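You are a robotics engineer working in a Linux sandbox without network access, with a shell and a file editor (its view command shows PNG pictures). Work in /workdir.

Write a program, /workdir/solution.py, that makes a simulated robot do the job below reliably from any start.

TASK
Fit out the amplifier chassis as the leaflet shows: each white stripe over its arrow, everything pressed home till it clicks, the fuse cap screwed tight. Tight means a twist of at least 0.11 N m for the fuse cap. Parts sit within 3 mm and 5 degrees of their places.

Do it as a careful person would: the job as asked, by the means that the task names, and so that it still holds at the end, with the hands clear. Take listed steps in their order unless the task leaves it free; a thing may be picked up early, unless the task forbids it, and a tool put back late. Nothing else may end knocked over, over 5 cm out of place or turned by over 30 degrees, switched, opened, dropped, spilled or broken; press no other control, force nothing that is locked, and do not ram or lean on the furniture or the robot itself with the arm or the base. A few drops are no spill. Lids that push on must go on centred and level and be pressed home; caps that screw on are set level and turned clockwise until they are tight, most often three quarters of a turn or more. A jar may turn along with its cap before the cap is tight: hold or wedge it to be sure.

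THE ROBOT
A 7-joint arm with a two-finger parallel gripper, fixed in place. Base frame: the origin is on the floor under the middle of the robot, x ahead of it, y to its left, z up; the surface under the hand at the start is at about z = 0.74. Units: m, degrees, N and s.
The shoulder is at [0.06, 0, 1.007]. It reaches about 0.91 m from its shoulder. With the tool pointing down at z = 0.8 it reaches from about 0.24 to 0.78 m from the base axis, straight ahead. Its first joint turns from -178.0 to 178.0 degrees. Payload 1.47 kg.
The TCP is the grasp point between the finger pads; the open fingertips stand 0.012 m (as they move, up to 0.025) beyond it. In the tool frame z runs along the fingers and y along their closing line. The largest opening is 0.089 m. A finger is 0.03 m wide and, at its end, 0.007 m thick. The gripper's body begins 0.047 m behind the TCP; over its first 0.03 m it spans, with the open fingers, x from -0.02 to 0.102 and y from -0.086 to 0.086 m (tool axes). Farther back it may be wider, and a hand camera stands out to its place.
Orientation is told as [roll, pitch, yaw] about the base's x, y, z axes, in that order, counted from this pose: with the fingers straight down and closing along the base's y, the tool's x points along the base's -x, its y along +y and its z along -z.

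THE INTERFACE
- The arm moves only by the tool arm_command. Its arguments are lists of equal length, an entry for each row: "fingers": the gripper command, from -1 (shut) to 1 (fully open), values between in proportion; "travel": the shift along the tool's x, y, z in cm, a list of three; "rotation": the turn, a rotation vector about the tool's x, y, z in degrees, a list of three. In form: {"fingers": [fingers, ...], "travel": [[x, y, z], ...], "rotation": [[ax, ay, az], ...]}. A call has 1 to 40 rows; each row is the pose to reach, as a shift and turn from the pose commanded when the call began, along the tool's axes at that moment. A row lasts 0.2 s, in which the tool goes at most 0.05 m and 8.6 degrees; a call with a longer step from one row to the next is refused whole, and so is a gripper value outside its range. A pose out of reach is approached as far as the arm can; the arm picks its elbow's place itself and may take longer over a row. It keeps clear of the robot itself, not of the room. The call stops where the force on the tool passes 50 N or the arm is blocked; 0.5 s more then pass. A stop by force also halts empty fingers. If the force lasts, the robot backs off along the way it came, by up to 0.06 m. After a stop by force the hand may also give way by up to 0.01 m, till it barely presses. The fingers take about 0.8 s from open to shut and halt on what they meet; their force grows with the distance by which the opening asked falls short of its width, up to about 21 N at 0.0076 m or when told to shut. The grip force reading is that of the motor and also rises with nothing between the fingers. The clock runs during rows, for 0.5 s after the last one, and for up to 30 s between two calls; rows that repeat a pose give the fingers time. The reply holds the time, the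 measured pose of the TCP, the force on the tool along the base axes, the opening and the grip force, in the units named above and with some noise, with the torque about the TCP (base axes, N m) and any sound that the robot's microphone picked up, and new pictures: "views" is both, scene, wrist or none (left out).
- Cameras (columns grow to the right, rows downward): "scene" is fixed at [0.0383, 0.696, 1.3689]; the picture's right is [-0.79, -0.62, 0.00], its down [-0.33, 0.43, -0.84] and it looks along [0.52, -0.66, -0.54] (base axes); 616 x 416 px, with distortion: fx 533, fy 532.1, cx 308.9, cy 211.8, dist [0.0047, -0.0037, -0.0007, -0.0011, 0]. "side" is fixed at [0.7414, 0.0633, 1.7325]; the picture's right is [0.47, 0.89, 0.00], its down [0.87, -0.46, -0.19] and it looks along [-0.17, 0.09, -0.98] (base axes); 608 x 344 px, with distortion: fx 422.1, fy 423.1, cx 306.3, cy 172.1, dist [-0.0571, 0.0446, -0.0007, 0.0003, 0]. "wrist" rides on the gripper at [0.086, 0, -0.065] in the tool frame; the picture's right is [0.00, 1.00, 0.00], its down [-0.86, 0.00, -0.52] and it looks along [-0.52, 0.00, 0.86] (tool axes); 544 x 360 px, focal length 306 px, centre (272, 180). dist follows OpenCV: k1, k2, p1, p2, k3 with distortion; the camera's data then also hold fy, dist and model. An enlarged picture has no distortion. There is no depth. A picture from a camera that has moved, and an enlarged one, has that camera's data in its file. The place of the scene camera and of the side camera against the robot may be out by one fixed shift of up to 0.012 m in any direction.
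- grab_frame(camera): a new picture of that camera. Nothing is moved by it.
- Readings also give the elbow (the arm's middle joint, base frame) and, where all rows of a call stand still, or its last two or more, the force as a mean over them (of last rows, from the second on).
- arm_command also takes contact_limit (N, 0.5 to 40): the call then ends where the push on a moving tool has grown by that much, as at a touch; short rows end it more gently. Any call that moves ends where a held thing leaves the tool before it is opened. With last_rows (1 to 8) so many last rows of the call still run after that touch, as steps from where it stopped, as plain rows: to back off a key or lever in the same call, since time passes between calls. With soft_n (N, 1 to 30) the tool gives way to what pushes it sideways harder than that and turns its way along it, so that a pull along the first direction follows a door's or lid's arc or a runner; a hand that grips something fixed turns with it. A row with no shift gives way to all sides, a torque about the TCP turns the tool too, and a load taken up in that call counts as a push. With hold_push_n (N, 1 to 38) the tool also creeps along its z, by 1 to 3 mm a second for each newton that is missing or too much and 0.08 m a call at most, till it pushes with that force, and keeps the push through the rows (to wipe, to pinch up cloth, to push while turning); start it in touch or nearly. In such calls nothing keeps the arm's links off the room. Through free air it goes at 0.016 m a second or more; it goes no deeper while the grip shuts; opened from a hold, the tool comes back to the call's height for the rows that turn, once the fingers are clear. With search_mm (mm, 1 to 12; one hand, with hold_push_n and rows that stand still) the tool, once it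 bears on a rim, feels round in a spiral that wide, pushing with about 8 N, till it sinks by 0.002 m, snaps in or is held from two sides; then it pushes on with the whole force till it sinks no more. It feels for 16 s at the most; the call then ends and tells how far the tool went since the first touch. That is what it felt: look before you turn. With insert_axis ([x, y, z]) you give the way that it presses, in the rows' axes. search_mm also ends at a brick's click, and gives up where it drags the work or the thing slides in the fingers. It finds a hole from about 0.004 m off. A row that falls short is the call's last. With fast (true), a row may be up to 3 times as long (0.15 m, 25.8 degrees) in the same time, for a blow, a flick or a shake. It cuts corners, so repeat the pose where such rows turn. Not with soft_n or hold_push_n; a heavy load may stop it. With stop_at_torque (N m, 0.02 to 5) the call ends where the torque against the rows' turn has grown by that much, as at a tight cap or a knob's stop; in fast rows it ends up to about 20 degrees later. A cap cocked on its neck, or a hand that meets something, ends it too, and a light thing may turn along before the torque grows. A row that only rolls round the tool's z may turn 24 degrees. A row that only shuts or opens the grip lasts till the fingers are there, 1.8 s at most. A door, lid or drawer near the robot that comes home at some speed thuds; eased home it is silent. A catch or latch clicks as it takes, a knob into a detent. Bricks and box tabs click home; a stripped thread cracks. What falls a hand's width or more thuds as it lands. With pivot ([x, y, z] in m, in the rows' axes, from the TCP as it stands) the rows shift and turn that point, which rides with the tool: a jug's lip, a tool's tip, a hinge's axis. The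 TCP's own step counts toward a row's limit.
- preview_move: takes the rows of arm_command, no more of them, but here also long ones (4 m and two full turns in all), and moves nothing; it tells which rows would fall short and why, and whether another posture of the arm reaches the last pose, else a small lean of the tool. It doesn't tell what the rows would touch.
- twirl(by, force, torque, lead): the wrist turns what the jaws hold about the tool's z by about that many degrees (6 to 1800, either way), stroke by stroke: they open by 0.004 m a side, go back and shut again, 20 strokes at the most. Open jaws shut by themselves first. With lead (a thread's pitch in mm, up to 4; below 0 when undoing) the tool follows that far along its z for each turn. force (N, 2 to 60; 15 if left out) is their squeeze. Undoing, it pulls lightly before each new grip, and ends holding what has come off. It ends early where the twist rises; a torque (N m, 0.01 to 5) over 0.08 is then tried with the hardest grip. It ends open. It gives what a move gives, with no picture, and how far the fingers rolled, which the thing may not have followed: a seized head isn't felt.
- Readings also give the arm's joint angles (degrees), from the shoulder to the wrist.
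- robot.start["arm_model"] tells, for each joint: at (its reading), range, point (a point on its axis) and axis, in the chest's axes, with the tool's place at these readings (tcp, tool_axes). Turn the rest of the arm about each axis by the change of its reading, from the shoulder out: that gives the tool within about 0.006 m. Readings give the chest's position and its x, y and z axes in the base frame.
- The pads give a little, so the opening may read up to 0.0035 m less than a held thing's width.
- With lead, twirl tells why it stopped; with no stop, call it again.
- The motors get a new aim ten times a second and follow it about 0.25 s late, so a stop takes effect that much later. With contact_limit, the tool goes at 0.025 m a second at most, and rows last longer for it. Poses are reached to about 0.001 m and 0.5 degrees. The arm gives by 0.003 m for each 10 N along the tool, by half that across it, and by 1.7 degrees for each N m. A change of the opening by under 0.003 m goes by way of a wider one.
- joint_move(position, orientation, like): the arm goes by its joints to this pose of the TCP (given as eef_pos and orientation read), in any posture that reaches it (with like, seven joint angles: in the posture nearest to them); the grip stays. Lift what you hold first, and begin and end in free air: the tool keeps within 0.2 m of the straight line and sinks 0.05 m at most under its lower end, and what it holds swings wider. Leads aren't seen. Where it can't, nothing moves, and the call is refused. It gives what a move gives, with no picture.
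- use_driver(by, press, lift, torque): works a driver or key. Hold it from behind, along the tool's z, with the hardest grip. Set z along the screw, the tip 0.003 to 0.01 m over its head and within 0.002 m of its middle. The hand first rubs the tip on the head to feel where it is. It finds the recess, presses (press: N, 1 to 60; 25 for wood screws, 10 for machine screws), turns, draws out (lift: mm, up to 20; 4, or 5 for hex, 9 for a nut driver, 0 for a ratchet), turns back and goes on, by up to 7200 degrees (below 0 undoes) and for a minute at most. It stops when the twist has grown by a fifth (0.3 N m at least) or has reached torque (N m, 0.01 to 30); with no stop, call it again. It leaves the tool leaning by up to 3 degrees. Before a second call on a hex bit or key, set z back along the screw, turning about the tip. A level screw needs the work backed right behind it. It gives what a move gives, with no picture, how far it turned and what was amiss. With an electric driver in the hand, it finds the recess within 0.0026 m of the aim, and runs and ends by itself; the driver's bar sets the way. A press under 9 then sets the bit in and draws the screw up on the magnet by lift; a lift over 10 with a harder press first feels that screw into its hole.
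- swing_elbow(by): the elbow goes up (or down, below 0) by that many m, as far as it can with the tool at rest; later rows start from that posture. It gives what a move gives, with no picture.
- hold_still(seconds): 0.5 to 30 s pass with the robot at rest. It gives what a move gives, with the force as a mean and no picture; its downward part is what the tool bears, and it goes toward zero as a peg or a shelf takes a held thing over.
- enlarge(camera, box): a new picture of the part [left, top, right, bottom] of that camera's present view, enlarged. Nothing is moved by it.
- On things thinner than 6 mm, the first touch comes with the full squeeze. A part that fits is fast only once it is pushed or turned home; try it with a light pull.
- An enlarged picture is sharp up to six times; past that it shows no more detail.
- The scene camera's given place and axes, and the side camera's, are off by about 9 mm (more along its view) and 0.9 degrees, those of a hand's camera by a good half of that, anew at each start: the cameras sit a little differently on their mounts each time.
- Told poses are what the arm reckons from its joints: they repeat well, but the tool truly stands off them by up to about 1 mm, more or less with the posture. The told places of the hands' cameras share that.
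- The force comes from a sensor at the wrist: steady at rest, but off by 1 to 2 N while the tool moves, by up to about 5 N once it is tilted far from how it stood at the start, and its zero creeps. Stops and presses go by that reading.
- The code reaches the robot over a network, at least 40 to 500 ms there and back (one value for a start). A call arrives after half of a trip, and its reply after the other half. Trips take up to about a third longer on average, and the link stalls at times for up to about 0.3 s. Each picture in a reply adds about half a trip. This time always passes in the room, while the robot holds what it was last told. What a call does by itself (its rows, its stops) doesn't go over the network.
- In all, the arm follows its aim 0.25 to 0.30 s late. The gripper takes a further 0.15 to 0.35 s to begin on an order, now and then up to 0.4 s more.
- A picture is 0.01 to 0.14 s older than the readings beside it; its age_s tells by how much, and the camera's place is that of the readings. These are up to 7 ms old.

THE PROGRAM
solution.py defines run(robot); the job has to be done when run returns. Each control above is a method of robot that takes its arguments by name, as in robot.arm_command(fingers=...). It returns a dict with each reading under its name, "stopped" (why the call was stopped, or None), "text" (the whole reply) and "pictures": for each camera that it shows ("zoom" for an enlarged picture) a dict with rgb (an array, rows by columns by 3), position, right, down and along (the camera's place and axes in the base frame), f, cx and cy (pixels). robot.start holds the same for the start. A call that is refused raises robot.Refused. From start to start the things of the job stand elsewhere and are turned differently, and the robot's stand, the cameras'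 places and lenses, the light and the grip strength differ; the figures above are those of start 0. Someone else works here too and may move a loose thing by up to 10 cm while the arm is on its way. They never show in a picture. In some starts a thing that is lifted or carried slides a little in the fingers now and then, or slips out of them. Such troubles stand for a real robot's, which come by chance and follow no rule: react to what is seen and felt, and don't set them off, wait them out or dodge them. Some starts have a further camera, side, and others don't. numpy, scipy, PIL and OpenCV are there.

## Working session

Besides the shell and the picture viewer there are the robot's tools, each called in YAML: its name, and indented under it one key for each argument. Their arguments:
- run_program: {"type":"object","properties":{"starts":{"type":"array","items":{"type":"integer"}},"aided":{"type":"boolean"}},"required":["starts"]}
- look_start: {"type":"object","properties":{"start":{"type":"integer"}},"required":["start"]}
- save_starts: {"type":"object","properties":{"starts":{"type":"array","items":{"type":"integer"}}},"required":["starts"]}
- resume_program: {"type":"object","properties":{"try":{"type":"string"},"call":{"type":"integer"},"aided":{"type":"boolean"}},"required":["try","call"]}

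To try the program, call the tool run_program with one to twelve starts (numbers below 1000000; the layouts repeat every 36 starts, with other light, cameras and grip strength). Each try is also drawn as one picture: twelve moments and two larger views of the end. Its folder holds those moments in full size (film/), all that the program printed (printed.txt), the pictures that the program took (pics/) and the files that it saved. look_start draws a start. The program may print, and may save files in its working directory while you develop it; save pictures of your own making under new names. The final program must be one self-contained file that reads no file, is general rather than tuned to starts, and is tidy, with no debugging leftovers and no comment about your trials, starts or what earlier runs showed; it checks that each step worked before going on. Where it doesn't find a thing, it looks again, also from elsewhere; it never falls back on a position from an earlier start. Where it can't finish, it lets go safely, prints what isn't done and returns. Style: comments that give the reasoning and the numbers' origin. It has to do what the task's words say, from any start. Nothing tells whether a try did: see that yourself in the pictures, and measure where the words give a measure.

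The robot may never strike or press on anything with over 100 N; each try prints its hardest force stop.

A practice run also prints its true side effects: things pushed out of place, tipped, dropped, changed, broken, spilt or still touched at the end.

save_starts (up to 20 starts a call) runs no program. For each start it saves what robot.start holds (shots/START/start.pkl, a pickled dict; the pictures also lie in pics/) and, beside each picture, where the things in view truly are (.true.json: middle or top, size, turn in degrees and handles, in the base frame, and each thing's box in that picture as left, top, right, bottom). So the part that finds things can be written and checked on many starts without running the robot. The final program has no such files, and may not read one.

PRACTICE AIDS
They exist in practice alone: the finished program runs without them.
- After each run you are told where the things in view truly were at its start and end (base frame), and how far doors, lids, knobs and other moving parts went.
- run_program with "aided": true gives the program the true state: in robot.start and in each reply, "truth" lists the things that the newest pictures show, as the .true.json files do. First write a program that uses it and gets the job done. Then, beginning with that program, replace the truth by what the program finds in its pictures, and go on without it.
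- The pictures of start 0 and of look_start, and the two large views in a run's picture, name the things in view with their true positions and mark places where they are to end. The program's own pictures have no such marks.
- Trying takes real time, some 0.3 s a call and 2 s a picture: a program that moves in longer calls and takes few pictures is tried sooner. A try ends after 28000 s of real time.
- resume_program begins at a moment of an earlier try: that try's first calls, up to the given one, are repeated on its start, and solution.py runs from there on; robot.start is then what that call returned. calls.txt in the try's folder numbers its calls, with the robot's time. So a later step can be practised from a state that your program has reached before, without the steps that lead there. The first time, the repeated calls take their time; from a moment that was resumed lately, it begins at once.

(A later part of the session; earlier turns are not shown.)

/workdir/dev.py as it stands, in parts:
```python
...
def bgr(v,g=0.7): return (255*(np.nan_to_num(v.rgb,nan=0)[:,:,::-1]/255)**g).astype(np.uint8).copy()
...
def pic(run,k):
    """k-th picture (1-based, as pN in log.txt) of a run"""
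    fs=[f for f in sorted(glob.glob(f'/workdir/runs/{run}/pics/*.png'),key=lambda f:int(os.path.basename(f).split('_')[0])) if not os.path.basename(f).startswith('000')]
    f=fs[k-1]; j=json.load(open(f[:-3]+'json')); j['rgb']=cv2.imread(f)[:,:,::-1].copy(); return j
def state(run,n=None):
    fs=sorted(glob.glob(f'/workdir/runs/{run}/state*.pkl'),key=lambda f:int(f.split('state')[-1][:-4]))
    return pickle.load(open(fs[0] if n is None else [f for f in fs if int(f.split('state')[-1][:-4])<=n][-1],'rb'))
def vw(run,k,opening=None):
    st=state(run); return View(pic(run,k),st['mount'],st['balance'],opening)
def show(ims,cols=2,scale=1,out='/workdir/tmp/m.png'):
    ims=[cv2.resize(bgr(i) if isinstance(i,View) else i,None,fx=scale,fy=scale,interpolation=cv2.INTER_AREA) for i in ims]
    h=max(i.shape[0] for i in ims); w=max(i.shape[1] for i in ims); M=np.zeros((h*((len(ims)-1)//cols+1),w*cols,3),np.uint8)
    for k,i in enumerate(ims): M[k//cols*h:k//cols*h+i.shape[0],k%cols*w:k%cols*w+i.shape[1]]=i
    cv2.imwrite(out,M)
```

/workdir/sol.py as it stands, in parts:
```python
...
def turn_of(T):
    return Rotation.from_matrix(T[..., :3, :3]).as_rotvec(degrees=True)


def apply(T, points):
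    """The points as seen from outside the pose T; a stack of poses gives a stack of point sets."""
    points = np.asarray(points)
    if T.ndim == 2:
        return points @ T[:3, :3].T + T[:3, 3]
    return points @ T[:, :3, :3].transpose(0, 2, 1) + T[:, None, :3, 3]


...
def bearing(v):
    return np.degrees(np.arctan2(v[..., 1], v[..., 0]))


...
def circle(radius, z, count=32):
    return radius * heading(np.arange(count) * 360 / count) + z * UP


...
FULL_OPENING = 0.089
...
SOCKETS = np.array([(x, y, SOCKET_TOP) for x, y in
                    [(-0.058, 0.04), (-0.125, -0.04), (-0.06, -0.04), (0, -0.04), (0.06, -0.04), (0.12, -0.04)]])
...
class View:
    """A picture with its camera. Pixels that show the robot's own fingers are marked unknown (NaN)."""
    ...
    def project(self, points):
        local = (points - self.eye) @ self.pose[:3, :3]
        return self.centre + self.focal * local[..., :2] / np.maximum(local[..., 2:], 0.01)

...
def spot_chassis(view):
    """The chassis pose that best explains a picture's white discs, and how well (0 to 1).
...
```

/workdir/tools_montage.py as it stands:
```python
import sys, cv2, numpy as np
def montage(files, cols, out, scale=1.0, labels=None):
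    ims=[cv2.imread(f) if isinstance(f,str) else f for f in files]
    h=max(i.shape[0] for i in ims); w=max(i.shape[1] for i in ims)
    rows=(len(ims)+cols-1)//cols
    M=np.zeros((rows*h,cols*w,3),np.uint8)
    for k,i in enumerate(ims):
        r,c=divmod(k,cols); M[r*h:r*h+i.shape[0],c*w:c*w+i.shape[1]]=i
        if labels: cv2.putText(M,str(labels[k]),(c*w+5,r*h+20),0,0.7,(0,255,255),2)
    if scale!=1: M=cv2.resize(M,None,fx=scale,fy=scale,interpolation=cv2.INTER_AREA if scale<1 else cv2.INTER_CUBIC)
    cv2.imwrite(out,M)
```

run_program:
  starts: [363,364,365,366,368,369,370,372,373,374,375,383]
  aided: true

```text
start 363: the program ran to its end; ended at 951 s after 399 calls; force stops 0; side effects: none; picture: runs/019_start363/film.png
truly, at the start (base frame, m): amplifier chassis middle [0.602, 0.298, 0.798], turned -43.0 degrees; fuse middle [0.294, 0.35, 0.759], turned 136.0 degrees; short valve middle [0.593, -0.044, 0.776], turned 148.0 degrees; short valve middle [0.474, 0.244, 0.776], turned 73.0 degrees; tall valve middle [0.388, 0.281, 0.756], turned -173.0 degrees; tall valve middle [0.771, 0.03, 0.756], turned -137.0 degrees; rectifier valve middle [0.45, 0.099, 0.756], turned -138.0 degrees; capacitor can middle [0.528, 0.158, 0.757], turned 1.0 degrees; valve shield middle [0.525, 0.02, 0.779], turned 11.0 degrees; fuse cap middle [0.342, 0.506, 0.752], turned 26.0 degrees; blue power lead middle [0.187, 0.514, 0.742]; valve stand middle [0.363, 0.422, 0.749], turned -44.0 degrees; blue power plug middle [0.285, 0.575, 0.746], turned -45.0 degrees; blue power plug middle [0.248, 0.611, 0.746], turned -45.0 degrees; red patch plug middle [0.203, 0.65, 0.747], turned -45.0 degrees; red patch lead middle [0.096, 0.579,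 0.743]
truly, at the end (base frame, m): amplifier chassis middle [0.602, 0.298, 0.798], turned -43.0 degrees; short valve middle [0.537, 0.317, 0.835], turned -43.0 degrees; short valve middle [0.49, 0.361, 0.835], turned -43.0 degrees; tall valve middle [0.581, 0.275, 0.846], turned -44.0 degrees; tall valve middle [0.625, 0.234, 0.846], turned -43.0 degrees; rectifier valve middle [0.668, 0.193, 0.841], turned -44.0 degrees; capacitor can middle [0.594, 0.373, 0.842], turned -44.0 degrees; valve shield middle [0.49, 0.361, 0.837], turned -123.0 degrees; fuse cap middle [0.545, 0.419, 0.823], turned -92.0 degrees; valve stand middle [0.71, 0.11, 0.749], turned -45.0 degrees; leaflet middle [0.779, 0.497, 0.873], turned -39.0 degrees; red t-shirt middle [0.959, -0.121, 0.742], its own corners (two of the hem, then the upper outer ends) [[1.005, -0.403, 0.742], [1.24, -0.167, 0.742], [1.055, 0.137, 0.741], [0.699, -0.219, 0.743]], the middle of its top edge [0.815, 0.022, 0.742], 100% lying open
calls 399 pics 118 cpu 131 []

start 364: the program ran to its end; ended at 1065 s after 453 calls; force stops 0; side effects: none; picture: runs/019_start364/film.png
truly, at the start (base frame, m): amplifier chassis middle [0.666, 0.21, 0.798], turned 47.0 degrees; fuse middle [0.435, 0.316, 0.759], turned 136.0 degrees; short valve middle [0.679, -0.091, 0.776], turned 8.0 degrees; short valve middle [0.597, 0.365, 0.776], turned -137.0 degrees; tall valve middle [0.546, 0.281, 0.756], turned -65.0 degrees; tall valve middle [0.876, 0.209, 0.756], turned -162.0 degrees; rectifier valve middle [0.465, 0.489, 0.756], turned -161.0 degrees; capacitor can middle [0.749, 0.095, 0.757], turned -179.0 degrees; valve shield middle [0.645, -0.003, 0.779], turned -122.0 degrees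; fuse cap middle [0.325, 0.284, 0.752], turned -111.0 degrees
truly, at the end (base frame, m): amplifier chassis middle [0.666, 0.21, 0.798], turned 47.0 degrees; short valve middle [0.648, 0.145, 0.835], turned 47.0 degrees; short valve middle [0.603, 0.097, 0.835], turned 46.0 degrees; tall valve middle [0.689, 0.188, 0.846], turned 47.0 degrees; tall valve middle [0.73, 0.232, 0.846], turned 46.0 degrees; rectifier valve middle [0.771, 0.276, 0.841], turned 47.0 degrees; capacitor can middle [0.591, 0.201, 0.842], turned 45.0 degrees; valve shield middle [0.603, 0.097, 0.837], turned -121.0 degrees; fuse cap middle [0.545, 0.152, 0.823], turned 143.0 degrees; leaflet middle [0.927, 0.428, 0.873], turned -51.0 degrees; valve stand middle [0.505, 0.389, 0.749], turned -44.0 degrees; valve stand middle [0.811, 0.039, 0.749], turned -46.0 degrees
calls 453 pics 133 cpu 147 ['409:the fingers met something on the way to the rectifier']

start 365: the program ran to its end; ended at 1019 s after 419 calls; force stops 0; side effects: none; picture: runs/019_start365/film.png
truly, at the start (base frame, m): amplifier chassis middle [0.446, 0.313, 0.798], turned -40.0 degrees; fuse middle [0.195, 0.38, 0.759], turned 135.0 degrees; short valve middle [0.639, 0.337, 0.776], turned -34.0 degrees; short valve middle [0.161, 0.448, 0.776], turned -94.0 degrees; tall valve middle [0.26, 0.248, 0.756], turned -72.0 degrees; tall valve middle [0.614, 0.031, 0.756], turned -137.0 degrees; rectifier valve middle [0.313, 0.603, 0.756], turned 120.0 degrees; capacitor can middle [0.662, 0.077, 0.757], turned -25.0 degrees; valve shield middle [0.368, 0.181, 0.779], turned -127.0 degrees; fuse cap middle [0.136, 0.33, 0.752], turned 31.0 degrees; valve stand middle [0.266, 0.451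, 0.749], turned -45.0 degrees; blue power lead middle [0.081, 0.549, 0.742]; blue power plug middle [0.179, 0.61, 0.746], turned -45.0 degrees
truly, at the end (base frame, m): amplifier chassis middle [0.446, 0.313, 0.798], turned -40.0 degrees; short valve middle [0.38, 0.329, 0.835], turned -40.0 degrees; short valve middle [0.33, 0.371, 0.835], turned -40.0 degrees; tall valve middle [0.471, 0.251, 0.846], turned -40.0 degrees; tall valve middle [0.425, 0.29, 0.846], turned -40.0 degrees; rectifier valve middle [0.517, 0.212, 0.841], turned -41.0 degrees; capacitor can middle [0.433, 0.388, 0.842], turned -40.0 degrees; valve shield middle [0.33, 0.371, 0.837], turned 103.0 degrees; fuse cap middle [0.382, 0.432, 0.823], turned -69.0 degrees; valve stand middle [0.581, 0.108, 0.749], turned -47.0 degrees; leaflet middle [0.592, 0.59, 0.873], turned -48.0 degrees; valve stand middle [0.265, 0.452, 0.749], turned -45.0 degrees
calls 419 pics 121 cpu 150 []

start 366: the program ran to its end; ended at 1102 s after 477 calls; force stops 0; side effects: none; picture: runs/019_start366/film.png
truly, at the start (base frame, m): amplifier chassis middle [0.622, -0.191, 0.798], turned -91.0 degrees; fuse middle [0.457, 0.031, 0.759], turned 90.0 degrees; short valve middle [0.596, -0.477, 0.776], turned -92.0 degrees; short valve middle [0.556, 0.12, 0.776], turned 161.0 degrees; tall valve middle [0.41, -0.223, 0.756], turned 26.0 degrees; tall valve middle [0.761, -0.437, 0.756], turned -83.0 degrees; rectifier valve middle [0.751, 0.017, 0.756], turned 93.0 degrees; capacitor can middle [0.442, -0.332, 0.757], turned 175.0 degrees; valve shield middle [0.485, -0.154, 0.779], turned -72.0 degrees; fuse cap middle [0.436, -0.092, 0.752], turned -143.0 degrees; valve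 stand middle [0.557, -0.425, 0.749], turned -90.0 degrees
truly, at the end (base frame, m): amplifier chassis middle [0.622, -0.191, 0.798], turned -91.0 degrees; short valve middle [0.593, -0.13, 0.835], turned -91.0 degrees; short valve middle [0.594, -0.065, 0.835], turned -92.0 degrees; tall valve middle [0.591, -0.19, 0.846], turned -92.0 degrees; tall valve middle [0.59, -0.25, 0.846], turned -91.0 degrees; rectifier valve middle [0.588, -0.31, 0.841], turned -91.0 degrees; capacitor can middle [0.672, -0.134, 0.842], turned -91.0 degrees; valve shield middle [0.594, -0.065, 0.837], turned -134.0 degrees; fuse cap middle [0.674, -0.067, 0.823], turned -169.0 degrees; valve stand middle [0.557, -0.424, 0.749], turned -90.0 degrees; leaflet middle [0.878, -0.124, 0.873], turned -95.0 degrees; valve stand middle [0.557, 0.031, 0.749], turned -90.0 degrees
calls 477 pics 155 cpu 167 ['284:the tall valve slipped out of the fingers']

start 368: the program ran to its end; ended at 1078 s after 456 calls; force stops 0; side effects: none; picture: runs/019_start368/film.png
truly, at the start (base frame, m): amplifier chassis middle [0.534, 0.36, 0.798], turned -44.0 degrees; fuse middle [0.266, 0.38, 0.759], turned 135.0 degrees; short valve middle [0.432, 0.237, 0.776], turned 141.0 degrees; short valve middle [0.304, 0.541, 0.776], turned -60.0 degrees; tall valve middle [0.23, 0.501, 0.756], turned 176.0 degrees; tall valve middle [0.794, 0.233, 0.756], turned 23.0 degrees; rectifier valve middle [0.186, 0.451, 0.755], turned -174.0 degrees; capacitor can middle [0.507, 0.093, 0.757], turned -53.0 degrees; valve shield middle [0.433, 0.154, 0.779], turned -29.0 degrees; fuse cap middle [0.329, 0.305, 0.752], turned 147.0 degrees; valve stand middle [0.337, 0.451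, 0.749], turned -45.0 degrees; blue power lead middle [0.151, 0.549, 0.742]; blue power plug middle [0.249, 0.61, 0.746], turned -45.0 degrees; blue power plug middle [0.213, 0.647, 0.746], turned -45.0 degrees; red patch plug middle [0.168, 0.685, 0.747], turned -45.0 degrees; red patch lead middle [0.061, 0.614, 0.743]
truly, at the end (base frame, m): amplifier chassis middle [0.534, 0.36, 0.798], turned -44.0 degrees; short valve middle [0.423, 0.424, 0.835], turned -44.0 degrees; short valve middle [0.469, 0.379, 0.835], turned -43.0 degrees; tall valve middle [0.513, 0.337, 0.846], turned -44.0 degrees; tall valve middle [0.556, 0.296, 0.846], turned -44.0 degrees; rectifier valve middle [0.599, 0.254, 0.841], turned -44.0 degrees; capacitor can middle [0.526, 0.435, 0.842], turned -44.0 degrees; valve shield middle [0.423, 0.424, 0.837], turned -163.0 degrees; fuse cap middle [0.478, 0.482, 0.823], turned 79.0 degrees; valve stand middle [0.659, 0.129, 0.749], turned -45.0 degrees; leaflet middle [0.7, 0.557, 0.873], turned -38.0 degrees; valve stand middle [0.337, 0.451, 0.749], turned -45.0 degrees
calls 456 pics 130 cpu 144 ['349:the tall valve did not go into the socket']

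start 369: the program ran to its end; ended at 1507 s after 587 calls; force stops 0; side effects: none; picture: runs/019_start369/film.png
truly, at the start (base frame, m): amplifier chassis middle [0.465, 0.327, 0.798], turned -45.0 degrees; fuse middle [0.171, 0.331, 0.759], turned 134.0 degrees; short valve middle [0.467, 0.01, 0.776], turned 41.0 degrees; short valve middle [0.343, 0.166, 0.776], turned -111.0 degrees; tall valve middle [0.314, 0.245, 0.756], turned -10.0 degrees; tall valve middle [0.775, 0.256, 0.756], turned 165.0 degrees; rectifier valve middle [0.508, 0.465, 0.756], turned 55.0 degrees; capacitor can middle [0.465, 0.129, 0.757], turned 147.0 degrees; valve shield middle [0.391, 0.095, 0.779], turned -106.0 degrees; fuse cap middle [0.254, 0.297, 0.752], turned 110.0 degrees; valve stand middle [0.244, 0.4, 0.749], turned -46.0 degrees; blue power lead middle [0.081, 0.549, 0.742]; blue power plug middle [0.179, 0.61, 0.746], turned -45.0 degrees
truly, at the end (base frame, m): amplifier chassis middle [0.464, 0.327, 0.798], turned -45.0 degrees; short valve middle [0.354, 0.394, 0.835], turned -45.0 degrees; short valve middle [0.4, 0.348, 0.835], turned -45.0 degrees; tall valve middle [0.443, 0.305, 0.846], turned -44.0 degrees; tall valve middle [0.485, 0.263, 0.846], turned -45.0 degrees; rectifier valve middle [0.527, 0.221, 0.841], turned -47.0 degrees; capacitor can middle [0.458, 0.403, 0.842], turned -46.0 degrees; valve shield middle [0.354, 0.394, 0.837], turned 45.0 degrees; fuse cap middle [0.411, 0.45, 0.823], turned 47.0 degrees; valve stand middle [0.588, 0.129, 0.749], turned -45.0 degrees; leaflet middle [0.653, 0.559, 0.873], turned -41.0 degrees; valve stand middle [0.244, 0.4, 0.749], turned -46.0 degrees
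calls 587 pics 183 cpu 203 ['81:the fuse cap has moved', '364:the tall valve did not go into the socket']

start 370: the program ran to its end; ended at 998 s after 423 calls; force stops 0; side effects: none; picture: runs/019_start370/film.png
truly, at the start (base frame, m): amplifier chassis middle [0.496, 0.368, 0.798], turned -46.0 degrees; short valve middle [0.467, 0.22, 0.776], turned 154.0 degrees; short valve middle [0.198, 0.54, 0.776], turned -22.0 degrees; tall valve middle [0.282, 0.597, 0.756], turned -172.0 degrees; tall valve middle [0.709, 0.248, 0.756], turned -143.0 degrees; rectifier valve middle [0.277, 0.259, 0.756], turned -66.0 degrees; capacitor can middle [0.36, 0.172, 0.757], turned -3.0 degrees; valve shield middle [0.46, 0.13, 0.779], turned -43.0 degrees; fuse cap middle [0.312, 0.362, 0.752], turned 88.0 degrees; valve stand middle [0.266, 0.451, 0.749], turned -45.0 degrees
truly, at the end (base frame, m): amplifier chassis middle [0.496, 0.368, 0.798], turned -46.0 degrees; short valve middle [0.387, 0.436, 0.835], turned -47.0 degrees; short valve middle [0.432, 0.389, 0.835], turned -44.0 degrees; tall valve middle [0.474, 0.346, 0.846], turned -47.0 degrees; tall valve middle [0.516, 0.303, 0.846], turned -47.0 degrees; rectifier valve middle [0.557, 0.26, 0.841], turned -47.0 degrees; capacitor can middle [0.491, 0.443, 0.842], turned -46.0 degrees; valve shield middle [0.387, 0.436, 0.837], turned -179.0 degrees; fuse cap middle [0.444, 0.492, 0.823], turned -1.0 degrees; valve stand middle [0.59, 0.121, 0.749], turned -47.0 degrees; leaflet middle [0.661, 0.558, 0.873], turned -43.0 degrees; valve stand middle [0.266, 0.451, 0.749], turned -45.0 degrees
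calls 423 pics 131 cpu 140 []

start 372: the program ran to its end; ended at 1035 s after 409 calls; force stops 0; side effects: none; picture: runs/019_start372/film.png
truly, at the start (base frame, m): amplifier chassis middle [0.533, 0.062, 0.798], turned -88.0 degrees; fuse middle [0.338, 0.303, 0.759], turned 103.0 degrees; short valve middle [0.368, -0.075, 0.776], turned 136.0 degrees; short valve middle [0.686, 0.326, 0.776], turned -68.0 degrees; tall valve middle [0.326, 0.213, 0.756], turned -120.0 degrees; tall valve middle [0.527, -0.18, 0.791], turned -99.0 degrees; rectifier valve middle [0.315, 0.389, 0.756], turned 17.0 degrees; capacitor can middle [0.302, 0.108, 0.757], turned 51.0 degrees; valve shield middle [0.395, 0.012, 0.779], turned -140.0 degrees; fuse cap middle [0.389, 0.114, 0.752], turned -100.0 degrees; valve stand middle [0.437, -0.179, 0.749], turned -91.0 degrees
truly, at the end (base frame, m): amplifier chassis middle [0.533, 0.062, 0.798], turned -88.0 degrees; short valve middle [0.368, -0.075, 0.776], turned 136.0 degrees; short valve middle [0.686, 0.326, 0.776], turned -68.0 degrees; tall valve middle [0.326, 0.213, 0.756], turned -120.0 degrees; tall valve middle [0.527, -0.18, 0.791], turned -99.0 degrees; rectifier valve middle [0.315, 0.389, 0.756], turned 17.0 degrees; capacitor can middle [0.751, 0.37, 0.757], turned 120.0 degrees; valve shield middle [0.395, 0.012, 0.779], turned -140.0 degrees; fuse cap middle [0.577, 0.189, 0.823], turned 142.0 degrees; blue power plug middle [0.508, 0.455, 0.746], turned -90.0 degrees; blue power plug middle [0.508, 0.507, 0.746], turned -90.0 degrees; wiring chart middle [0.833, 0.703, 0.873], turned -90.0 degrees; leaflet middle [0.762, 0.042, 0.873], turned -96.0 degrees; red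 patch plug middle [0.503, 0.566, 0.747], turned -90.0 degrees; valve stand middle [0.435, 0.325, 0.749], turned -77.0 degrees; pedalboard middle [0.633, 0.703, 0.781], turned -90.0 degrees
calls 409 pics 119 cpu 118 ['409:the capacitor could not be fitted']

start 373: the program ran to its end; ended at 1405 s after 537 calls; force stops 0; side effects: none; picture: runs/019_start373/film.png
truly, at the start (base frame, m): amplifier chassis middle [0.515, -0.198, 0.798], turned -94.0 degrees; short valve middle [0.336, -0.216, 0.776], turned -62.0 degrees; short valve middle [0.334, -0.005, 0.776], turned -100.0 degrees; tall valve middle [0.356, 0.136, 0.756], turned -94.0 degrees; tall valve middle [0.518, -0.524, 0.756], turned 175.0 degrees; rectifier valve middle [0.355, -0.129, 0.756], turned -66.0 degrees; capacitor can middle [0.267, -0.491, 0.757], turned 156.0 degrees; valve shield middle [0.346, -0.297, 0.779], turned -65.0 degrees; fuse cap middle [0.356, -0.052, 0.752], turned 8.0 degrees; valve stand middle [0.44, -0.42, 0.749], turned -96.0 degrees
truly, at the end (base frame, m): amplifier chassis middle [0.515, -0.198, 0.798], turned -94.0 degrees; short valve middle [0.492, -0.071, 0.835], turned -93.0 degrees; short valve middle [0.488, -0.136, 0.835], turned -93.0 degrees; tall valve middle [0.356, 0.136, 0.756], turned -94.0 degrees; tall valve middle [0.484, -0.196, 0.846], turned -94.0 degrees; rectifier valve middle [0.355, -0.129, 0.756], turned -66.0 degrees; capacitor can middle [0.568, -0.143, 0.842], turned -93.0 degrees; valve shield middle [0.492, -0.071, 0.837], turned 155.0 degrees; fuse cap middle [0.572, -0.076, 0.823], turned -173.0 degrees; blue power lead middle [0.395, 0.231, 0.742]; red patch lead middle [0.377, 0.342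, 0.743]; red patch plug middle [0.503, 0.316, 0.747], turned -90.0 degrees; blue power plug middle [0.508, 0.257, 0.746], turned -90.0 degrees; blue power plug middle [0.508, 0.205, 0.746], turned -90.0 degrees; red patch plug middle [0.503, 0.368, 0.747], turned -90.0 degrees; valve stand middle [0.479, 0.066, 0.749], turned -93.0 degrees
calls 537 pics 176 cpu 257 ['139:the fuse cap did not go into the thread', '147:the fuse cap did not go into the mat', '266:the arm did not arrive (None)', '343:the tall valve is not where it was thought to be', '390:the tall valve is not where it was thought to be', '487:the fingers did not close on the tall valve', '491:the tall valve is not where it was thought to be', '537:the tall valve is not where it was thought to be']

start 374: the program ran to its end; ended at 1211 s after 520 calls; force stops 0; side effects: none; picture: runs/019_start374/film.png
truly, at the start (base frame, m): amplifier chassis middle [0.504, 0.346, 0.798], turned -44.0 degrees; fuse middle [0.212, 0.393, 0.759], turned 136.0 degrees; short valve middle [0.465, 0.033, 0.776], turned 77.0 degrees; short valve middle [0.25, 0.563, 0.776], turned -117.0 degrees; tall valve middle [0.242, 0.324, 0.756], turned 115.0 degrees; tall valve middle [0.742, 0.204, 0.756], turned 16.0 degrees; rectifier valve middle [0.119, 0.424, 0.756], turned 62.0 degrees; capacitor can middle [0.272, 0.231, 0.757], turned -14.0 degrees; valve shield middle [0.458, 0.149, 0.779], turned 28.0 degrees; fuse cap middle [0.416, 0.192, 0.752], turned 84.0 degrees; valve stand middle [0.281, 0.465, 0.749], turned -44.0 degrees; blue power lead middle [0.081, 0.549, 0.742]; blue power plug middle [0.179, 0.61, 0.746], turned -45.0 degrees; blue power plug middle [0.142, 0.647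, 0.746], turned -45.0 degrees
truly, at the end (base frame, m): amplifier chassis middle [0.504, 0.346, 0.798], turned -44.0 degrees; short valve middle [0.393, 0.411, 0.835], turned -44.0 degrees; short valve middle [0.44, 0.366, 0.835], turned -45.0 degrees; tall valve middle [0.483, 0.324, 0.846], turned -44.0 degrees; tall valve middle [0.526, 0.282, 0.846], turned -45.0 degrees; rectifier valve middle [0.569, 0.241, 0.841], turned -45.0 degrees; capacitor can middle [0.497, 0.422, 0.842], turned -43.0 degrees; valve shield middle [0.393, 0.411, 0.837], turned -106.0 degrees; fuse cap middle [0.448, 0.468, 0.823], turned 72.0 degrees; valve stand middle [0.589, 0.129, 0.749], turned -44.0 degrees; leaflet middle [0.644, 0.543, 0.873], turned -38.0 degrees
calls 520 pics 162 cpu 184 ['81:the fuse cap has moved', '412:the rectifier slipped out of the fingers']

start 375: the program ran to its end; ended at 497 s after 254 calls; force stops 0; side effects: head fuse is still touched; picture: runs/019_start375/film.png
truly, at the start (base frame, m): amplifier chassis middle [0.426, 0.424, 0.798], turned -46.0 degrees; fuse middle [0.112, 0.435, 0.759], turned 132.0 degrees; short valve middle [0.398, 0.239, 0.776], turned 123.0 degrees; short valve middle [0.025, 0.481, 0.776], turned 169.0 degrees; tall valve middle [0.153, 0.616, 0.756], turned 57.0 degrees; tall valve middle [0.664, 0.323, 0.756], turned -176.0 degrees; rectifier valve middle [0.083, 0.549, 0.756], turned -40.0 degrees; capacitor can middle [0.311, 0.218, 0.757], turned 48.0 degrees; valve shield middle [0.363, 0.295, 0.779], turned -16.0 degrees; fuse cap middle [0.239, 0.401, 0.752], turned -120.0 degrees; valve stand middle [0.186, 0.502, 0.749], turned -48.0 degrees; blue power lead middle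 [0.01, 0.62, 0.742]
truly, at the end (base frame, m): amplifier chassis middle [0.426, 0.424, 0.798], turned -46.0 degrees; fuse middle [0.433, 0.257, 0.86], turned 58.0 degrees; short valve middle [0.398, 0.239, 0.776], turned 123.0 degrees; short valve middle [0.025, 0.481, 0.776], turned 169.0 degrees; tall valve middle [0.153, 0.616, 0.756], turned 57.0 degrees; tall valve middle [0.664, 0.323, 0.756], turned -176.0 degrees; rectifier valve middle [0.083, 0.549, 0.756], turned -40.0 degrees; capacitor can middle [0.311, 0.218, 0.757], turned 48.0 degrees; valve shield middle [0.363, 0.295, 0.779], turned -16.0 degrees; fuse cap middle [0.239, 0.401, 0.752], turned -120.0 degrees; valve stand middle [0.518, 0.199, 0.749], turned -45.0 degrees; valve stand middle [0.188, 0.504, 0.749], turned -48.0 degrees; leaflet middle [0.543, 0.655, 0.873], turned -50.0 degrees
calls 254 pics 78 cpu 96 ['71:the fuse did not go into the holder', '99:the fuse did not go into the holder', '127:the fuse did not go into the holder', '153:the fuse did not go into the holder', '178:the fuse did not go into the holder', '204:the fuse did not go into the holder', '229:the fuse did not go into the holder', '254:the fuse did not go into the holder']

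start 383: the program ran to its end; ended at 1137 s after 455 calls; force stops 0; side effects: none; picture: runs/019_start383/film.png
truly, at the start (base frame, m): amplifier chassis middle [0.562, 0.401, 0.798], turned -46.0 degrees; short valve middle [0.494, 0.285, 0.776], turned 21.0 degrees; short valve middle [0.359, 0.294, 0.776], turned 97.0 degrees; tall valve middle [0.172, 0.507, 0.756], turned 7.0 degrees; tall valve middle [0.824, 0.289, 0.756], turned 15.0 degrees; rectifier valve middle [0.293, 0.364, 0.756], turned -44.0 degrees; capacitor can middle [0.538, 0.199, 0.757], turned -71.0 degrees; valve shield middle [0.407, 0.21, 0.779], turned -96.0 degrees; fuse cap middle [0.312, 0.605, 0.752], turned -51.0 degrees
truly, at the end (base frame, m): amplifier chassis middle [0.561, 0.401, 0.798], turned -46.0 degrees; short valve middle [0.453, 0.47, 0.835], turned -46.0 degrees; short valve middle [0.498, 0.423, 0.835], turned -46.0 degrees; tall valve middle [0.539, 0.38, 0.846], turned -47.0 degrees; tall valve middle [0.58, 0.336, 0.846], turned -47.0 degrees; rectifier valve middle [0.622, 0.293, 0.841], turned -46.0 degrees; capacitor can middle [0.557, 0.477, 0.842], turned -46.0 degrees; valve shield middle [0.453, 0.47, 0.837], turned 172.0 degrees; fuse cap middle [0.511, 0.525, 0.823], turned -51.0 degrees; valve stand middle [0.658, 0.199, 0.749], turned -45.0 degrees; leaflet middle [0.682, 0.573, 0.873], turned -46.0 degrees
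calls 455 pics 142 cpu 167 ['85:the fuse cap has moved']
```

```bash
cd /workdir; cat > lg <<'E'
#!/bin/bash
# lg <start> <from call> <to call> [exclude regex]
awk -v a=$2 -v b=$3 '$1>=a && $1<=b' $(ls -d runs/*_start$1 | tail -1)/log.txt | grep -Ev "${4:-swing_elbow}" | tr -s ' ' | cut -c1-190
E
chmod +x lg; ./lg 375 50 100; echo; ./lg 372 100 190 'swing|probe|sight|feel|picked|grip'
```

```text
 52 80 p24 [360 73] stock [('capaci', 98), ('rectif', 90), ('tall v', 89), ('tall v', 88), ('fuse', 0), ('fuse c', 6), ('short ', 88), ('shield', 0), ('short ', 41)] missing [] 2
 52 80 p24 [360 73] == step fuse
 56 118 p26 locate fuse sc 0.73 err[-0.2 0.5 0. ] tilt 0.0/0 aligned [112. 435. 759.]
 56 118 p26 plan 1.3 pick 1.3 lean -7 holder [432. 259. 799.]
 61 129 p27 approach share 0.39 [-0.4 0.3 -0. ] err[-0.6 0.7 -0. ] tilt 0.0/0 open 12 miss [ 0.4 0.1 -0. ] [103.4 13.3 -17.6 133.7 -4.9 35.4 -72.1]
 63 132 p27 picked w 6.3
 66 142 p28 grip share 0.50 foot [-0. -0. -0.5] [-0. -0.2 -0. ] err[-0.6 0.1 -0.2] tilt 0.2/1
 67 142 p29 sight [0. 0. 0.] 
 69 145 p29 probe aim [0. 0.] at [-0.2 -0.5 23.1] F [0.6 0.2 0. ] 
 70 150 p29 probe aim [0. 0.] at [ 0.4 0.5 -4.7] F [ 0.5 0.1 -0.2] 
 70 150 p29 feel holder False probes 1.0
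 71 152 p29 !! put the fuse did not go into the holder
 71 152 p29 plan 20.0 pick 0.0 lean 0 mat [112. 435. 743.]
 74 161 p30 grip share 0.38 foot [-0.1 0. -0.5] [0. 0.1 0. ] err[-0.8 0.8 0.1] tilt 0.1/0
 75 161 p31 sight [0. 0. 0.] 
 77 165 p31 probe aim [0. 0.] at [ 0. -0.7 7.3] F [0.8 0.1 0.2] 
 78 167 p31 probe aim [0. 0.] at [-0.3 0.2 0.2] F [0.8 0.3 0.2] stop 
 78 167 p31 feel mat True probes 1.0
 84 177 p33 locate fuse sc 0.65 err[-0.9 1.1 0. ] tilt 0.0/0 aligned [112. 436. 759.]
 84 177 p33 plan 1.3 pick 1.3 lean 7 holder [432. 259. 799.]
 89 187 p34 approach share 0.48 [-0.7 -0. -0. ] err[-1.6 1.1 -0. ] tilt 0.0/0 open 12 miss [-0.1 0.9 0.9] [ 98.8 12.1 -17.3 135.5 19. 33.2 -96.1]
 91 191 p34 picked w 6.3
 94 198 p35 grip share 0.44 foot [-0.1 -0. -0.4] [-0. -0.2 0. ] err[ 0.1 0.6 -0.3] tilt 0.4/1
 95 198 p36 sight [-0.1 -0.4 0. ] 
 97 201 p36 probe aim [0. 0.] at [ 0.4 0.2 22.8] F [0.7 0.2 0.1] 
 98 206 p36 probe aim [0. 0.] at [-0.7 -0.7 -4.9] F [0.8 0.2 0.3] 
 98 206 p36 feel holder False probes 1.0
 99 208 p36 !! put the fuse did not go into the holder
 99 208 p36 plan 20.0 pick 0.0 lean 0 mat [112. 436. 743.]

 103 251 p38 locate fuse cap sc 0.62 err[ 2. -0.8 -1.7] tilt 0.0/0 aligned [579. 188. 824.]
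 103 251 p38 home True [ 0.2 -0. -0.9] turn 60.0
 108 264 p39 approach share 0.64 [-0.6 0.3 -0. ] err[ 1.4 -0.5 -1.7] tilt 0.0/0 open 12 miss [ 1.3 -0.1 -0.1] [ 18.2 24. 1.8 106.4 -0.7 49.9 -41.3]
 109 307 p39 twirl ['fingers rolled: 720.0', 'strokes: 5'] [37.7, 25.2, -20.1, 106.6, 12.1, 50.5, 130.5]
 110 343 p39 twirl ['fingers rolled: 333.0', 'strokes: 4', 'stopped: the twist at the wrist rose to the torque asked for'] [26.8, 23.9, -8.1, 107.1, 6.1, 49.5, 62.7]
 111 345 p39 [576 63] == step capacitor
 115 356 p41 locate capacitor sc 0.77 0.30 err[ 1.1 -1. 0.9] tilt 91.2/90 dir -1.0 [303. 107. 758.]
 115 356 p41 plan 13.3 pick 1.7 lean 110 mat [715. 349. 757.]
 119 371 p42 approach share 0.63 [ 1.3 0.7 -0. ] err[ 2.5 -0.3 0.9] tilt 91.2/90 dir -1.0 open 12 miss [0.1 0.2 0.3] [ 1.5 -14.3 26.5 171.7 -38.7 18. 104. ]
 133 404 p46 locate capacitor sc 0.80 0.28 err[ 2.1 -0.2 0. ] tilt 89.8/90 dir 0.4 [754. 365. 757.]
 133 404 p46 plan 12.8 pick 1.2 lean 110 mat [715. 349. 757.]
 138 418 p47 approach share 0.70 [-0.4 0.6 -0. ] err[1.6 0.4 0. ] tilt 89.8/90 dir 0.4 open 12 miss [ 0.4 0.1 -0.3] [ 22.7 74.2 13.4 39.1 -14.6 47.6 1.6]
 152 447 p51 locate capacitor sc 0.81 0.24 err[ 2.3 -0.8 0. ] tilt 89.9/90 dir 0.2 [752. 369. 757.]
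 152 447 p51 plan 12.8 pick 1.3 lean 110 mat [715. 349. 757.]
 156 459 p52 approach share 0.68 [-0.6 0.4 -0. ] err[ 1.8 -0.3 0. ] tilt 89.9/90 dir 0.2 open 12 miss [-0.6 -0.1 -0.2] [ 24.2 73.9 10.4 39.4 -11.4 47.5 1.4]
 170 489 p56 locate capacitor sc 0.81 0.28 err[1.6 0.2 0. ] tilt 89.8/90 dir 0.1 [752. 369. 757.]
 170 489 p56 plan 12.8 pick 1.2 lean 110 mat [715. 349. 757.]
 175 503 p57 approach share 0.67 [-0.3 0.6 0. ] err[1.4 0.8 0. ] tilt 89.8/90 dir 0.1 open 12 miss [0.1 0.5 0.4] [24.9 73.2 8.3 40.4 -9. 46.4 0.8]
 189 533 p61 locate capacitor sc 0.81 0.29 err[2.1 0.2 0. ] tilt 89.8/90 dir 0.6 [752. 369. 757.]
 189 533 p61 plan 12.8 pick 1.3 lean 110 mat [715. 349. 757.]
```

```bash
cd /workdir && ./px <<'E'
from dev import *
run='019_start375'; st=state(run); print(st['chassis'][:3,3],bearing(st['chassis'][:3,0]),st['mount'][:3,3],turn_of(st['mount']))
V=[View(pic(run,k),opening=FULL_OPENING) for k in range(1,25)]
R=[spot_chassis(v) for v in V]
print([(k+1,round(float(s),2),(g[:2,3]*1e3).round().tolist(),round(float(bearing(g[:3,0])))) for k,(s,g) in enumerate(R) if s>.5])
k=int(np.argmax([r[0] for r in R[:21]])); ims=[]
for v in (V[k],V[22]):
    im=bgr(v)
    for p in v.project(apply(st['chassis'],SOCKETS)): cv2.circle(im,tuple(p.astype(int).tolist()),5,(0,0,255),2)
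    ims.append(im)
show(ims,2)
E
```

```text
[0.375  0.3772 0.74  ] 133.70618034509653 [-0.0025 -0.0005  0.0069] [-0.5467 -0.3957  0.1565]
[(2, 0.75, [376.0, 379.0], 133), (3, 0.93, [378.0, 380.0], 133), (4, 0.88, [380.0, 380.0], 133), (5, 0.83, [443.0, 435.0], -46), (6, 0.66, [444.0, 438.0], -45), (10, 0.67, [439.0, 431.0], -47), (11, 0.83, [438.0, 433.0], -45), (12, 0.74, [440.0, 431.0], -45), (13, 0.66, [437.0, 432.0], -46), (19, 0.58, [326.0, 885.0], -115), (20, 0.63, [84.0, 872.0], 175), (21, 0.52, [227.0, 899.0], -96), (22, 0.83, [433.0, 426.0], -45), (23, 0.83, [439.0, 431.0], -47), (24, 0.75, [435.0, 440.0], -46)]
```

View /workdir/tmp/m.png

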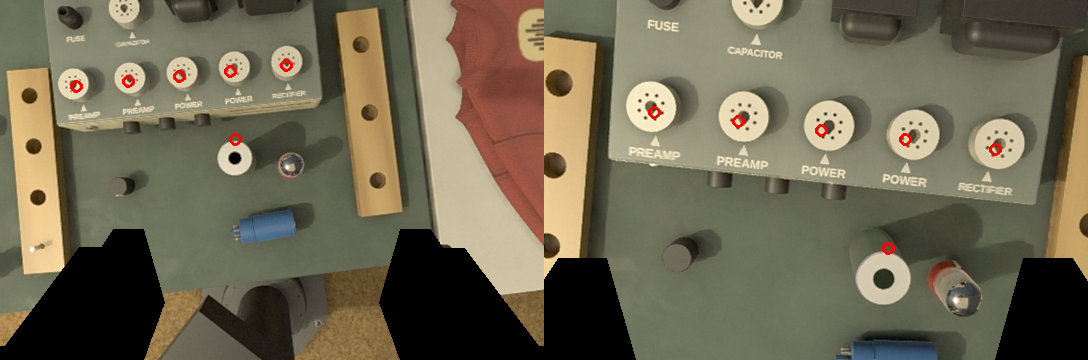

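```bash
cd /workdir && ./lg 373 96 150 'swing' | awk '!/probe/ || NR<14 || /0\. 0\.\]/' | head -40; echo; ./lg 373 260 270;  ./lg 373 290 540 'swing|probe|sight|feel|stripe '| cut -c1-170
```

```text
 97 240 p38 locate fuse cap sc 0.57 err[ 1.8 -1.4 -3.4] tilt 0.0/22 aligned [577. -81. 823.]
 97 240 p38 home False [-4.2 4.9 -2.6] turn 0.0
 97 240 p38 plan 1.0 pick 0.8 lean 0 thread [573. -76. 813.]
 102 254 p39 approach share 0.41 [0.5 0.6 0. ] err[ 2.2 -0.8 -3.4] tilt 0.0/22 open 12 miss [-0.3 -0.3 0.5] [ 1.2 18.8 -10.9 114.4 5. 47.1 66. ]
 104 258 p39 picked w 24.1
 106 260 p40 grip share 0.16 foot [ 0.3 -0. 1.6] [-0. -0.1 -0. ] err[ 0.8 -1.1 -4.1] tilt 0.2/22
 107 260 p41 sight [-0.4 0.1 0. ] 
 109 266 p41 probe aim [0. 0.] at [ 0.2 -0.1 8.5] F [ 0.2 -0.3 -0.1] 
 110 268 p41 probe aim [0. 0.] at [0.2 0.1 5.2] F [ 0.1 -0.3 0.5] stop 
 112 272 p41 probe aim [1.3 0. ] at [ 1.2 -0.6 5.2] F [-0.1 -0.5 0.8] stop 
 114 277 p41 probe aim [0.7 1.1] at [0.5 0.3 5.3] F [-0.5 -2.5 0.7] stop 
 116 281 p41 probe aim [-0.7 1.1] at [0.2 0.6 5.3] F [ 1. -3.1 0.4] stop 
 118 285 p41 probe aim [-1.3 0. ] at [-0.8 -0.1 5.4] F [ 1.5 -2.1 0.2] stop 
 139 328 p41 !! put the fuse cap did not go into the thread
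 139 328 p41 plan 7.0 pick 0.0 lean 0 mat [757. 106. 740.]
 142 337 p42 grip share 0.22 foot [-0. -0. -0.1] [-0. -0.1 -0. ] err[-0.2 1.2 -5.9] tilt 0.3/23
 143 337 p43 sight [0. 0. 0.] 
 145 343 p43 probe aim [0. 0.] at [-0.3 0.1 8.1] F [0. 0. 0.] 
 146 346 p43 probe aim [0. 0.] at [ 0.2 0.1 -3.9] F [-0.6 -0.2 2.1] 
 147 348 p43 !! put the fuse cap did not go into the mat
 147 348 p43 plan 23.6 pick 0.0 lean 0 mat [577. -81. 810.]
 150 358 p44 grip share 0.25 foot [0.1 0. 0.5] [-0. 0.2 0. ] err[ 0.7 -1. -10.5] tilt 0.2/29

 262 721 p75 stripe -53.8 c0.01 facing -17
 262 721 p75 stripe 168.8 c0.41 facing 104
 263 725 p75 arm_command ["out of reach, approached as far as the arm can: row 10 (row 10: the arm would meet the robot's body; short by "] [29.7, -73.5, 19.4, 172.0, -7.4, 80.6, -147.2]
 266 732 p75 !! go the arm did not arrive (None)
 295 810 p83 home True [ 0.3 -0.3 -1.1] turn 0.1
 295 810 p83 [1089 106] == step shield
 299 821 p85 locate shield sc 0.64 err[ 0.5 0.3 -0.5] tilt 0.0/0 aligned [ 346. -297. 778.]
 299 821 p85 plan 1.7 pick 0.2 lean 0 socket [493. -71. 798.]
 304 834 p86 approach share 0.56 [ 0.4 -0.1 -0. ] err[ 0.9 0.2 -0.5] tilt 0.0/0 open 12 miss [ 0. -0.6 0.5] [-53.5 7.7 7.4 140.3 -2. 32.3 -74.5]
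 306 839 p86 picked w 40.0
 308 845 p87 grip share 0.69 foot [ 0.3 -0. 0. ] [-0. -0.4 -0. ] err[-0. 0. -0.4] tilt 0.3/0
 338 908 p90 locate shield sc 0.67 err[ 1.2 -1.2 -0.1] tilt 1.9/0 aligned [493. -72. 837.]
 338 908 p90 home True [-0.8 2.2 0.4] turn 45.0
 338 908 p90 [1203 113] == step tall valve
 343 921 p92 !! locate the tall valve is not where it was thought to be
 386 993 p113 [1317 153] stock [('rectif', 92), ('tall v', 92), ('tall v', 45)] missing [] 2
 390 1034 p115 !! locate the tall valve is not where it was thought to be
 432 1102 p136 [1434 191] stock [('rectif', 89), ('tall v', 90), ('tall v', 51)] missing [] 2
 436 1144 p138 locate tall valve sc 0.63 0.23 err[ 1.2 -0.3 0.7] tilt 88.8/89 dir -0.8 [ 519. -524. 757.]
 436 1144 p138 plan 8.4 pick 2.3 lean 75 hole [ 530. -430. 744.]
 441 1159 p139 approach share 0.67 [-0.2 -0. -0. ] err[ 1. -0.3 0.7] tilt 88.8/89 dir -0.8 open 12 miss [-0.4 -0.8 0.2] [-51. 59.9 -10.4 59.6 36.6 64.8 19.5]
 443 1163 p139 picked w 29.1
 445 1169 p140 grip share 0.78 foot [-0.7 0.1 -0.6] [-0. 0.9 -0. ] err[-0.4 -0.5 0.9] tilt 0.6/1
 456 1199 p143 plan 0.3 pick 0.3 lean 0 socket [ 485. -196. 800.]
 460 1215 p144 approach share 0.77 [ 0.6 -0.3 -0. ] err[ 0.9 -0.3 0.1] tilt 0.0/0 open 12 miss [ 0.5 -0.2 -0.4] [-39.2 42.8 -4.4 82.3 3.6 54.9 2.9]
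 462 1219 p144 picked w 29.1
 475 1249 p148 home True [ 0.3 -0.3 -1.6] turn -0.2
 475 1249 p148 [1565 205] == step tall valve
 480 1262 p150 plan 4.5 pick 1.0 lean 15 hole [ 351. -410. 744.]
 484 1278 p151 approach share 0.30 [ 0.3 -0.1 -0.3] err[-332. 6. -70.1] tilt 47.5/0 open 12 miss [0.3 0. 0.5] [-43.8 0.6 -20.2 150.3 0.1 61.6 -2.1]
 487 1284 p151 !! pick the fingers did not close on the tall valve
 491 1293 p153 !! locate the tall valve is not where it was thought to be
 533 1363 p174 [1705 255] stock [('rectif', 91), ('tall v', 90)] missing [] 2
 537 1404 p176 !! locate the tall valve is not where it was thought to be
 537 1404 p176 aborted
```

```bash
cd /workdir && ./lg 373 50 97 'swing' | cut -c1-160; ./lg 373 150 200 'swing|probe|sight|stripe '| cut -c1-160; ./lg 373 309 338 | cut -c1-100 | head -8; ./px <<'E'
from dev import *
run='019_start373'
ims=[vw(run,k) for k in (37,38,91,92,175,176)]
show(ims,3,0.66)
E
```

```text
 51 102 p24 [369 64] stock [('capaci', 89), ('shield', 0), ('short ', 1), ('short ', 0), ('rectif', 90), ('fuse c', 3), ('tall v', 91), ('fuse', 0), ('tall v', 
 51 102 p24 [369 64] == step fuse
 55 141 p26 locate fuse sc 0.77 err[ 1.1 -0.1 0. ] tilt 0.0/0 aligned [380. 72. 759.]
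 55 141 p26 plan 1.3 pick 1.3 lean -7 holder [573. -76. 799.]
 60 154 p27 approach share 0.64 [ 0.1 -0.1 -0. ] err[ 1.2 -0.2 -0. ] tilt 0.0/0 open 12 miss [ 0.5 0.1 -0.7] [ 6.7 -3.4 3.5 154.1 11.2 33.5 48.8]
 62 158 p27 picked w 5.9
 64 162 p28 grip share 0.41 foot [-0. -0. -0.1] [-0. 0.1 0. ] err[-0.3 -1.2 -0.1] tilt 0.2/1
 65 162 p29 sight [0.2 0.4 0. ] 
 67 167 p29 probe aim [0. 0.] at [ 0. 0.4 22.5] F [-0.1 -0.2 0.1] 
 68 171 p29 probe aim [0. 0.] at [-0.9 -0.7 0.4] F [-0.8 -0.5 0.4] stop 
 68 171 p29 feel holder True probes 1.0
 74 183 p31 locate fuse sc 0.72 err[ 1.2 -0.2 -0.9] tilt 0.0/0 aligned [573. -76. 814.]
 74 183 p31 home True [-0.3 -0.1 -0.9] turn -150.0
 74 183 p31 [428 67] == step fuse cap
 78 193 p33 locate fuse cap sc 0.61 err[ 0.6 -0.2 0.2] tilt 0.0/0 aligned [357. -52. 752.]
 78 193 p33 plan 0.8 pick 0.6 lean 0 thread [573. -76. 813.]
 82 207 p34 approach share 0.56 [ 0.3 -0.7 -0. ] err[ 0.9 -0.9 0.2] tilt 0.0/0 open 12 miss [ 0.3 -0.1 -0.6] [-18.2 -5.9 8.6 163.3 3.1 22.3 62.5]
 84 211 p34 picked w 24.9
 87 219 p35 grip share 0.52 foot [0.1 0. 0.6] [-0. 0.3 0. ] err[-0.1 1.3 -0.9] tilt 0.3/0
 88 219 p36 sight [-0.1 -0.5 0. ] 
 90 225 p36 probe aim [0. 0.] at [ 0. -0.2 8.2] F [ 0.2 0. -0.1] 
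 91 228 p36 probe aim [0. 0.] at [ 0.6 -0.1 2.9] F [-0.2 -0.3 0.6] stop 
 91 228 p36 feel thread True probes 1.0
 97 240 p38 locate fuse cap sc 0.57 err[ 1.8 -1.4 -3.4] tilt 0.0/22 aligned [577. -81. 823.]
 97 240 p38 home False [-4.2 4.9 -2.6] turn 0.0
 97 240 p38 plan 1.0 pick 0.8 lean 0 thread [573. -76. 813.]
 150 358 p44 grip share 0.25 foot [0.1 0. 0.5] [-0. 0.2 0. ] err[ 0.7 -1. -10.5] tilt 0.2/29
 160 380 p47 locate fuse cap sc 0.80 err[ 0.7 -0.4 -2.2] tilt 0.0/0 aligned [573. -76. 824.]
 160 380 p47 plan 1.0 pick 0.8 lean 0 thread [573. -76. 813.]
 164 391 p48 approach share 0.79 [-0. -0. -0.] err[ 0.6 -0.4 -2.2] tilt 0.0/0 open 12 miss [0.1 0. 0.1] [ -8.2 17.7 -0.2 115.3 -0.3 47.1 -34.7]
 166 396 p48 picked w 24.1
 168 398 p49 grip share 0.60 foot [0.1 0. 0.2] [0. 0.2 0. ] err[-0.1 -0. -2.2] tilt 0.2/0
 178 420 p52 locate fuse cap sc 0.75 err[ 0.8 0. -1.5] tilt 0.0/0 aligned [573. -76. 824.]
 178 420 p52 home True [ 0.2 -0.3 -0.8] turn 15.0
 182 432 p53 approach share 0.74 [-0.1 -0.1 -0. ] err[ 0.6 -0. -1.5] tilt 0.0/0 open 12 miss [0.1 0. 0.1] [ -7.9 18.1 -0.5 115.3 0.2 46.8 -19.6]
 183 475 p53 twirl ['fingers rolled: 720.0', 'strokes: 5'] [23.6, 21.3, -34.2, 115.8, 16.4, 47.2, 149.3]
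 184 510 p53 twirl ['fingers rolled: 341.0', 'strokes: 4', 'stopped: the twist at the wrist rose to the torque asked for'] [14.7, 19.9, -24.6, 115.5, 11.2, 46.9
 185 512 p53 [820 79] == step capacitor
 189 524 p55 locate capacitor sc 0.72 0.29 err[0.4 0. 0.3] tilt 90.4/90 dir 0.4 [ 267. -491. 757.]
 189 524 p55 plan 5.5 pick 1.2 lean 55 hole [580. 60. 744.]
 193 539 p56 approach share 0.60 [0.4 0.7 0. ] err[0.8 0.7 0.3] tilt 90.4/90 dir 0.4 open 12 miss [-0.5 0.2 -0.4] [-58.5 58.1 -31.6 69.1 42.4 94.5 18.6]
 195 544 p56 picked w 33.9
 198 554 p57 grip share 0.49 foot [ 0.1 0. -0.4] [-0. -0.6 0. ] err[-0.4 0.6 -0.2] tilt 0.3/0
 309 845 p88 sight [0. 0. 0.] 
 311 853 p88 probe aim [0. 0.] at [ 0.5 -0. 18. ] F [ 0.3 -0.2 0.4] 
 312 854 p88 probe aim [0. 0.] at [ 0.5 0.1 14.6] F [-0.4 0.1 0.3] stop 
 314 858 p88 probe aim [1.3 0. ] at [ 0.7 -0.3 15. ] F [0.3 0. 1.1] stop 
 316 862 p88 probe aim [0.6 1.1] at [ 0.5 0.8 14.6] F [0. 0.1 0.1] stop 
 318 866 p88 probe aim [-0.6 1.1] at [ 0. 1.7 14.8] F [0.4 0. 0.1] stop 
 320 870 p88 probe aim [-1.3 0. ] at [-2. -0.3 15.2] F [-0.2 -0.2 0.9] stop 
 322 873 p88 probe aim [-0.6 -1.1] at [-0.1 -0.6 15.1] F [-0.3 -0.2 0.8] stop 
```

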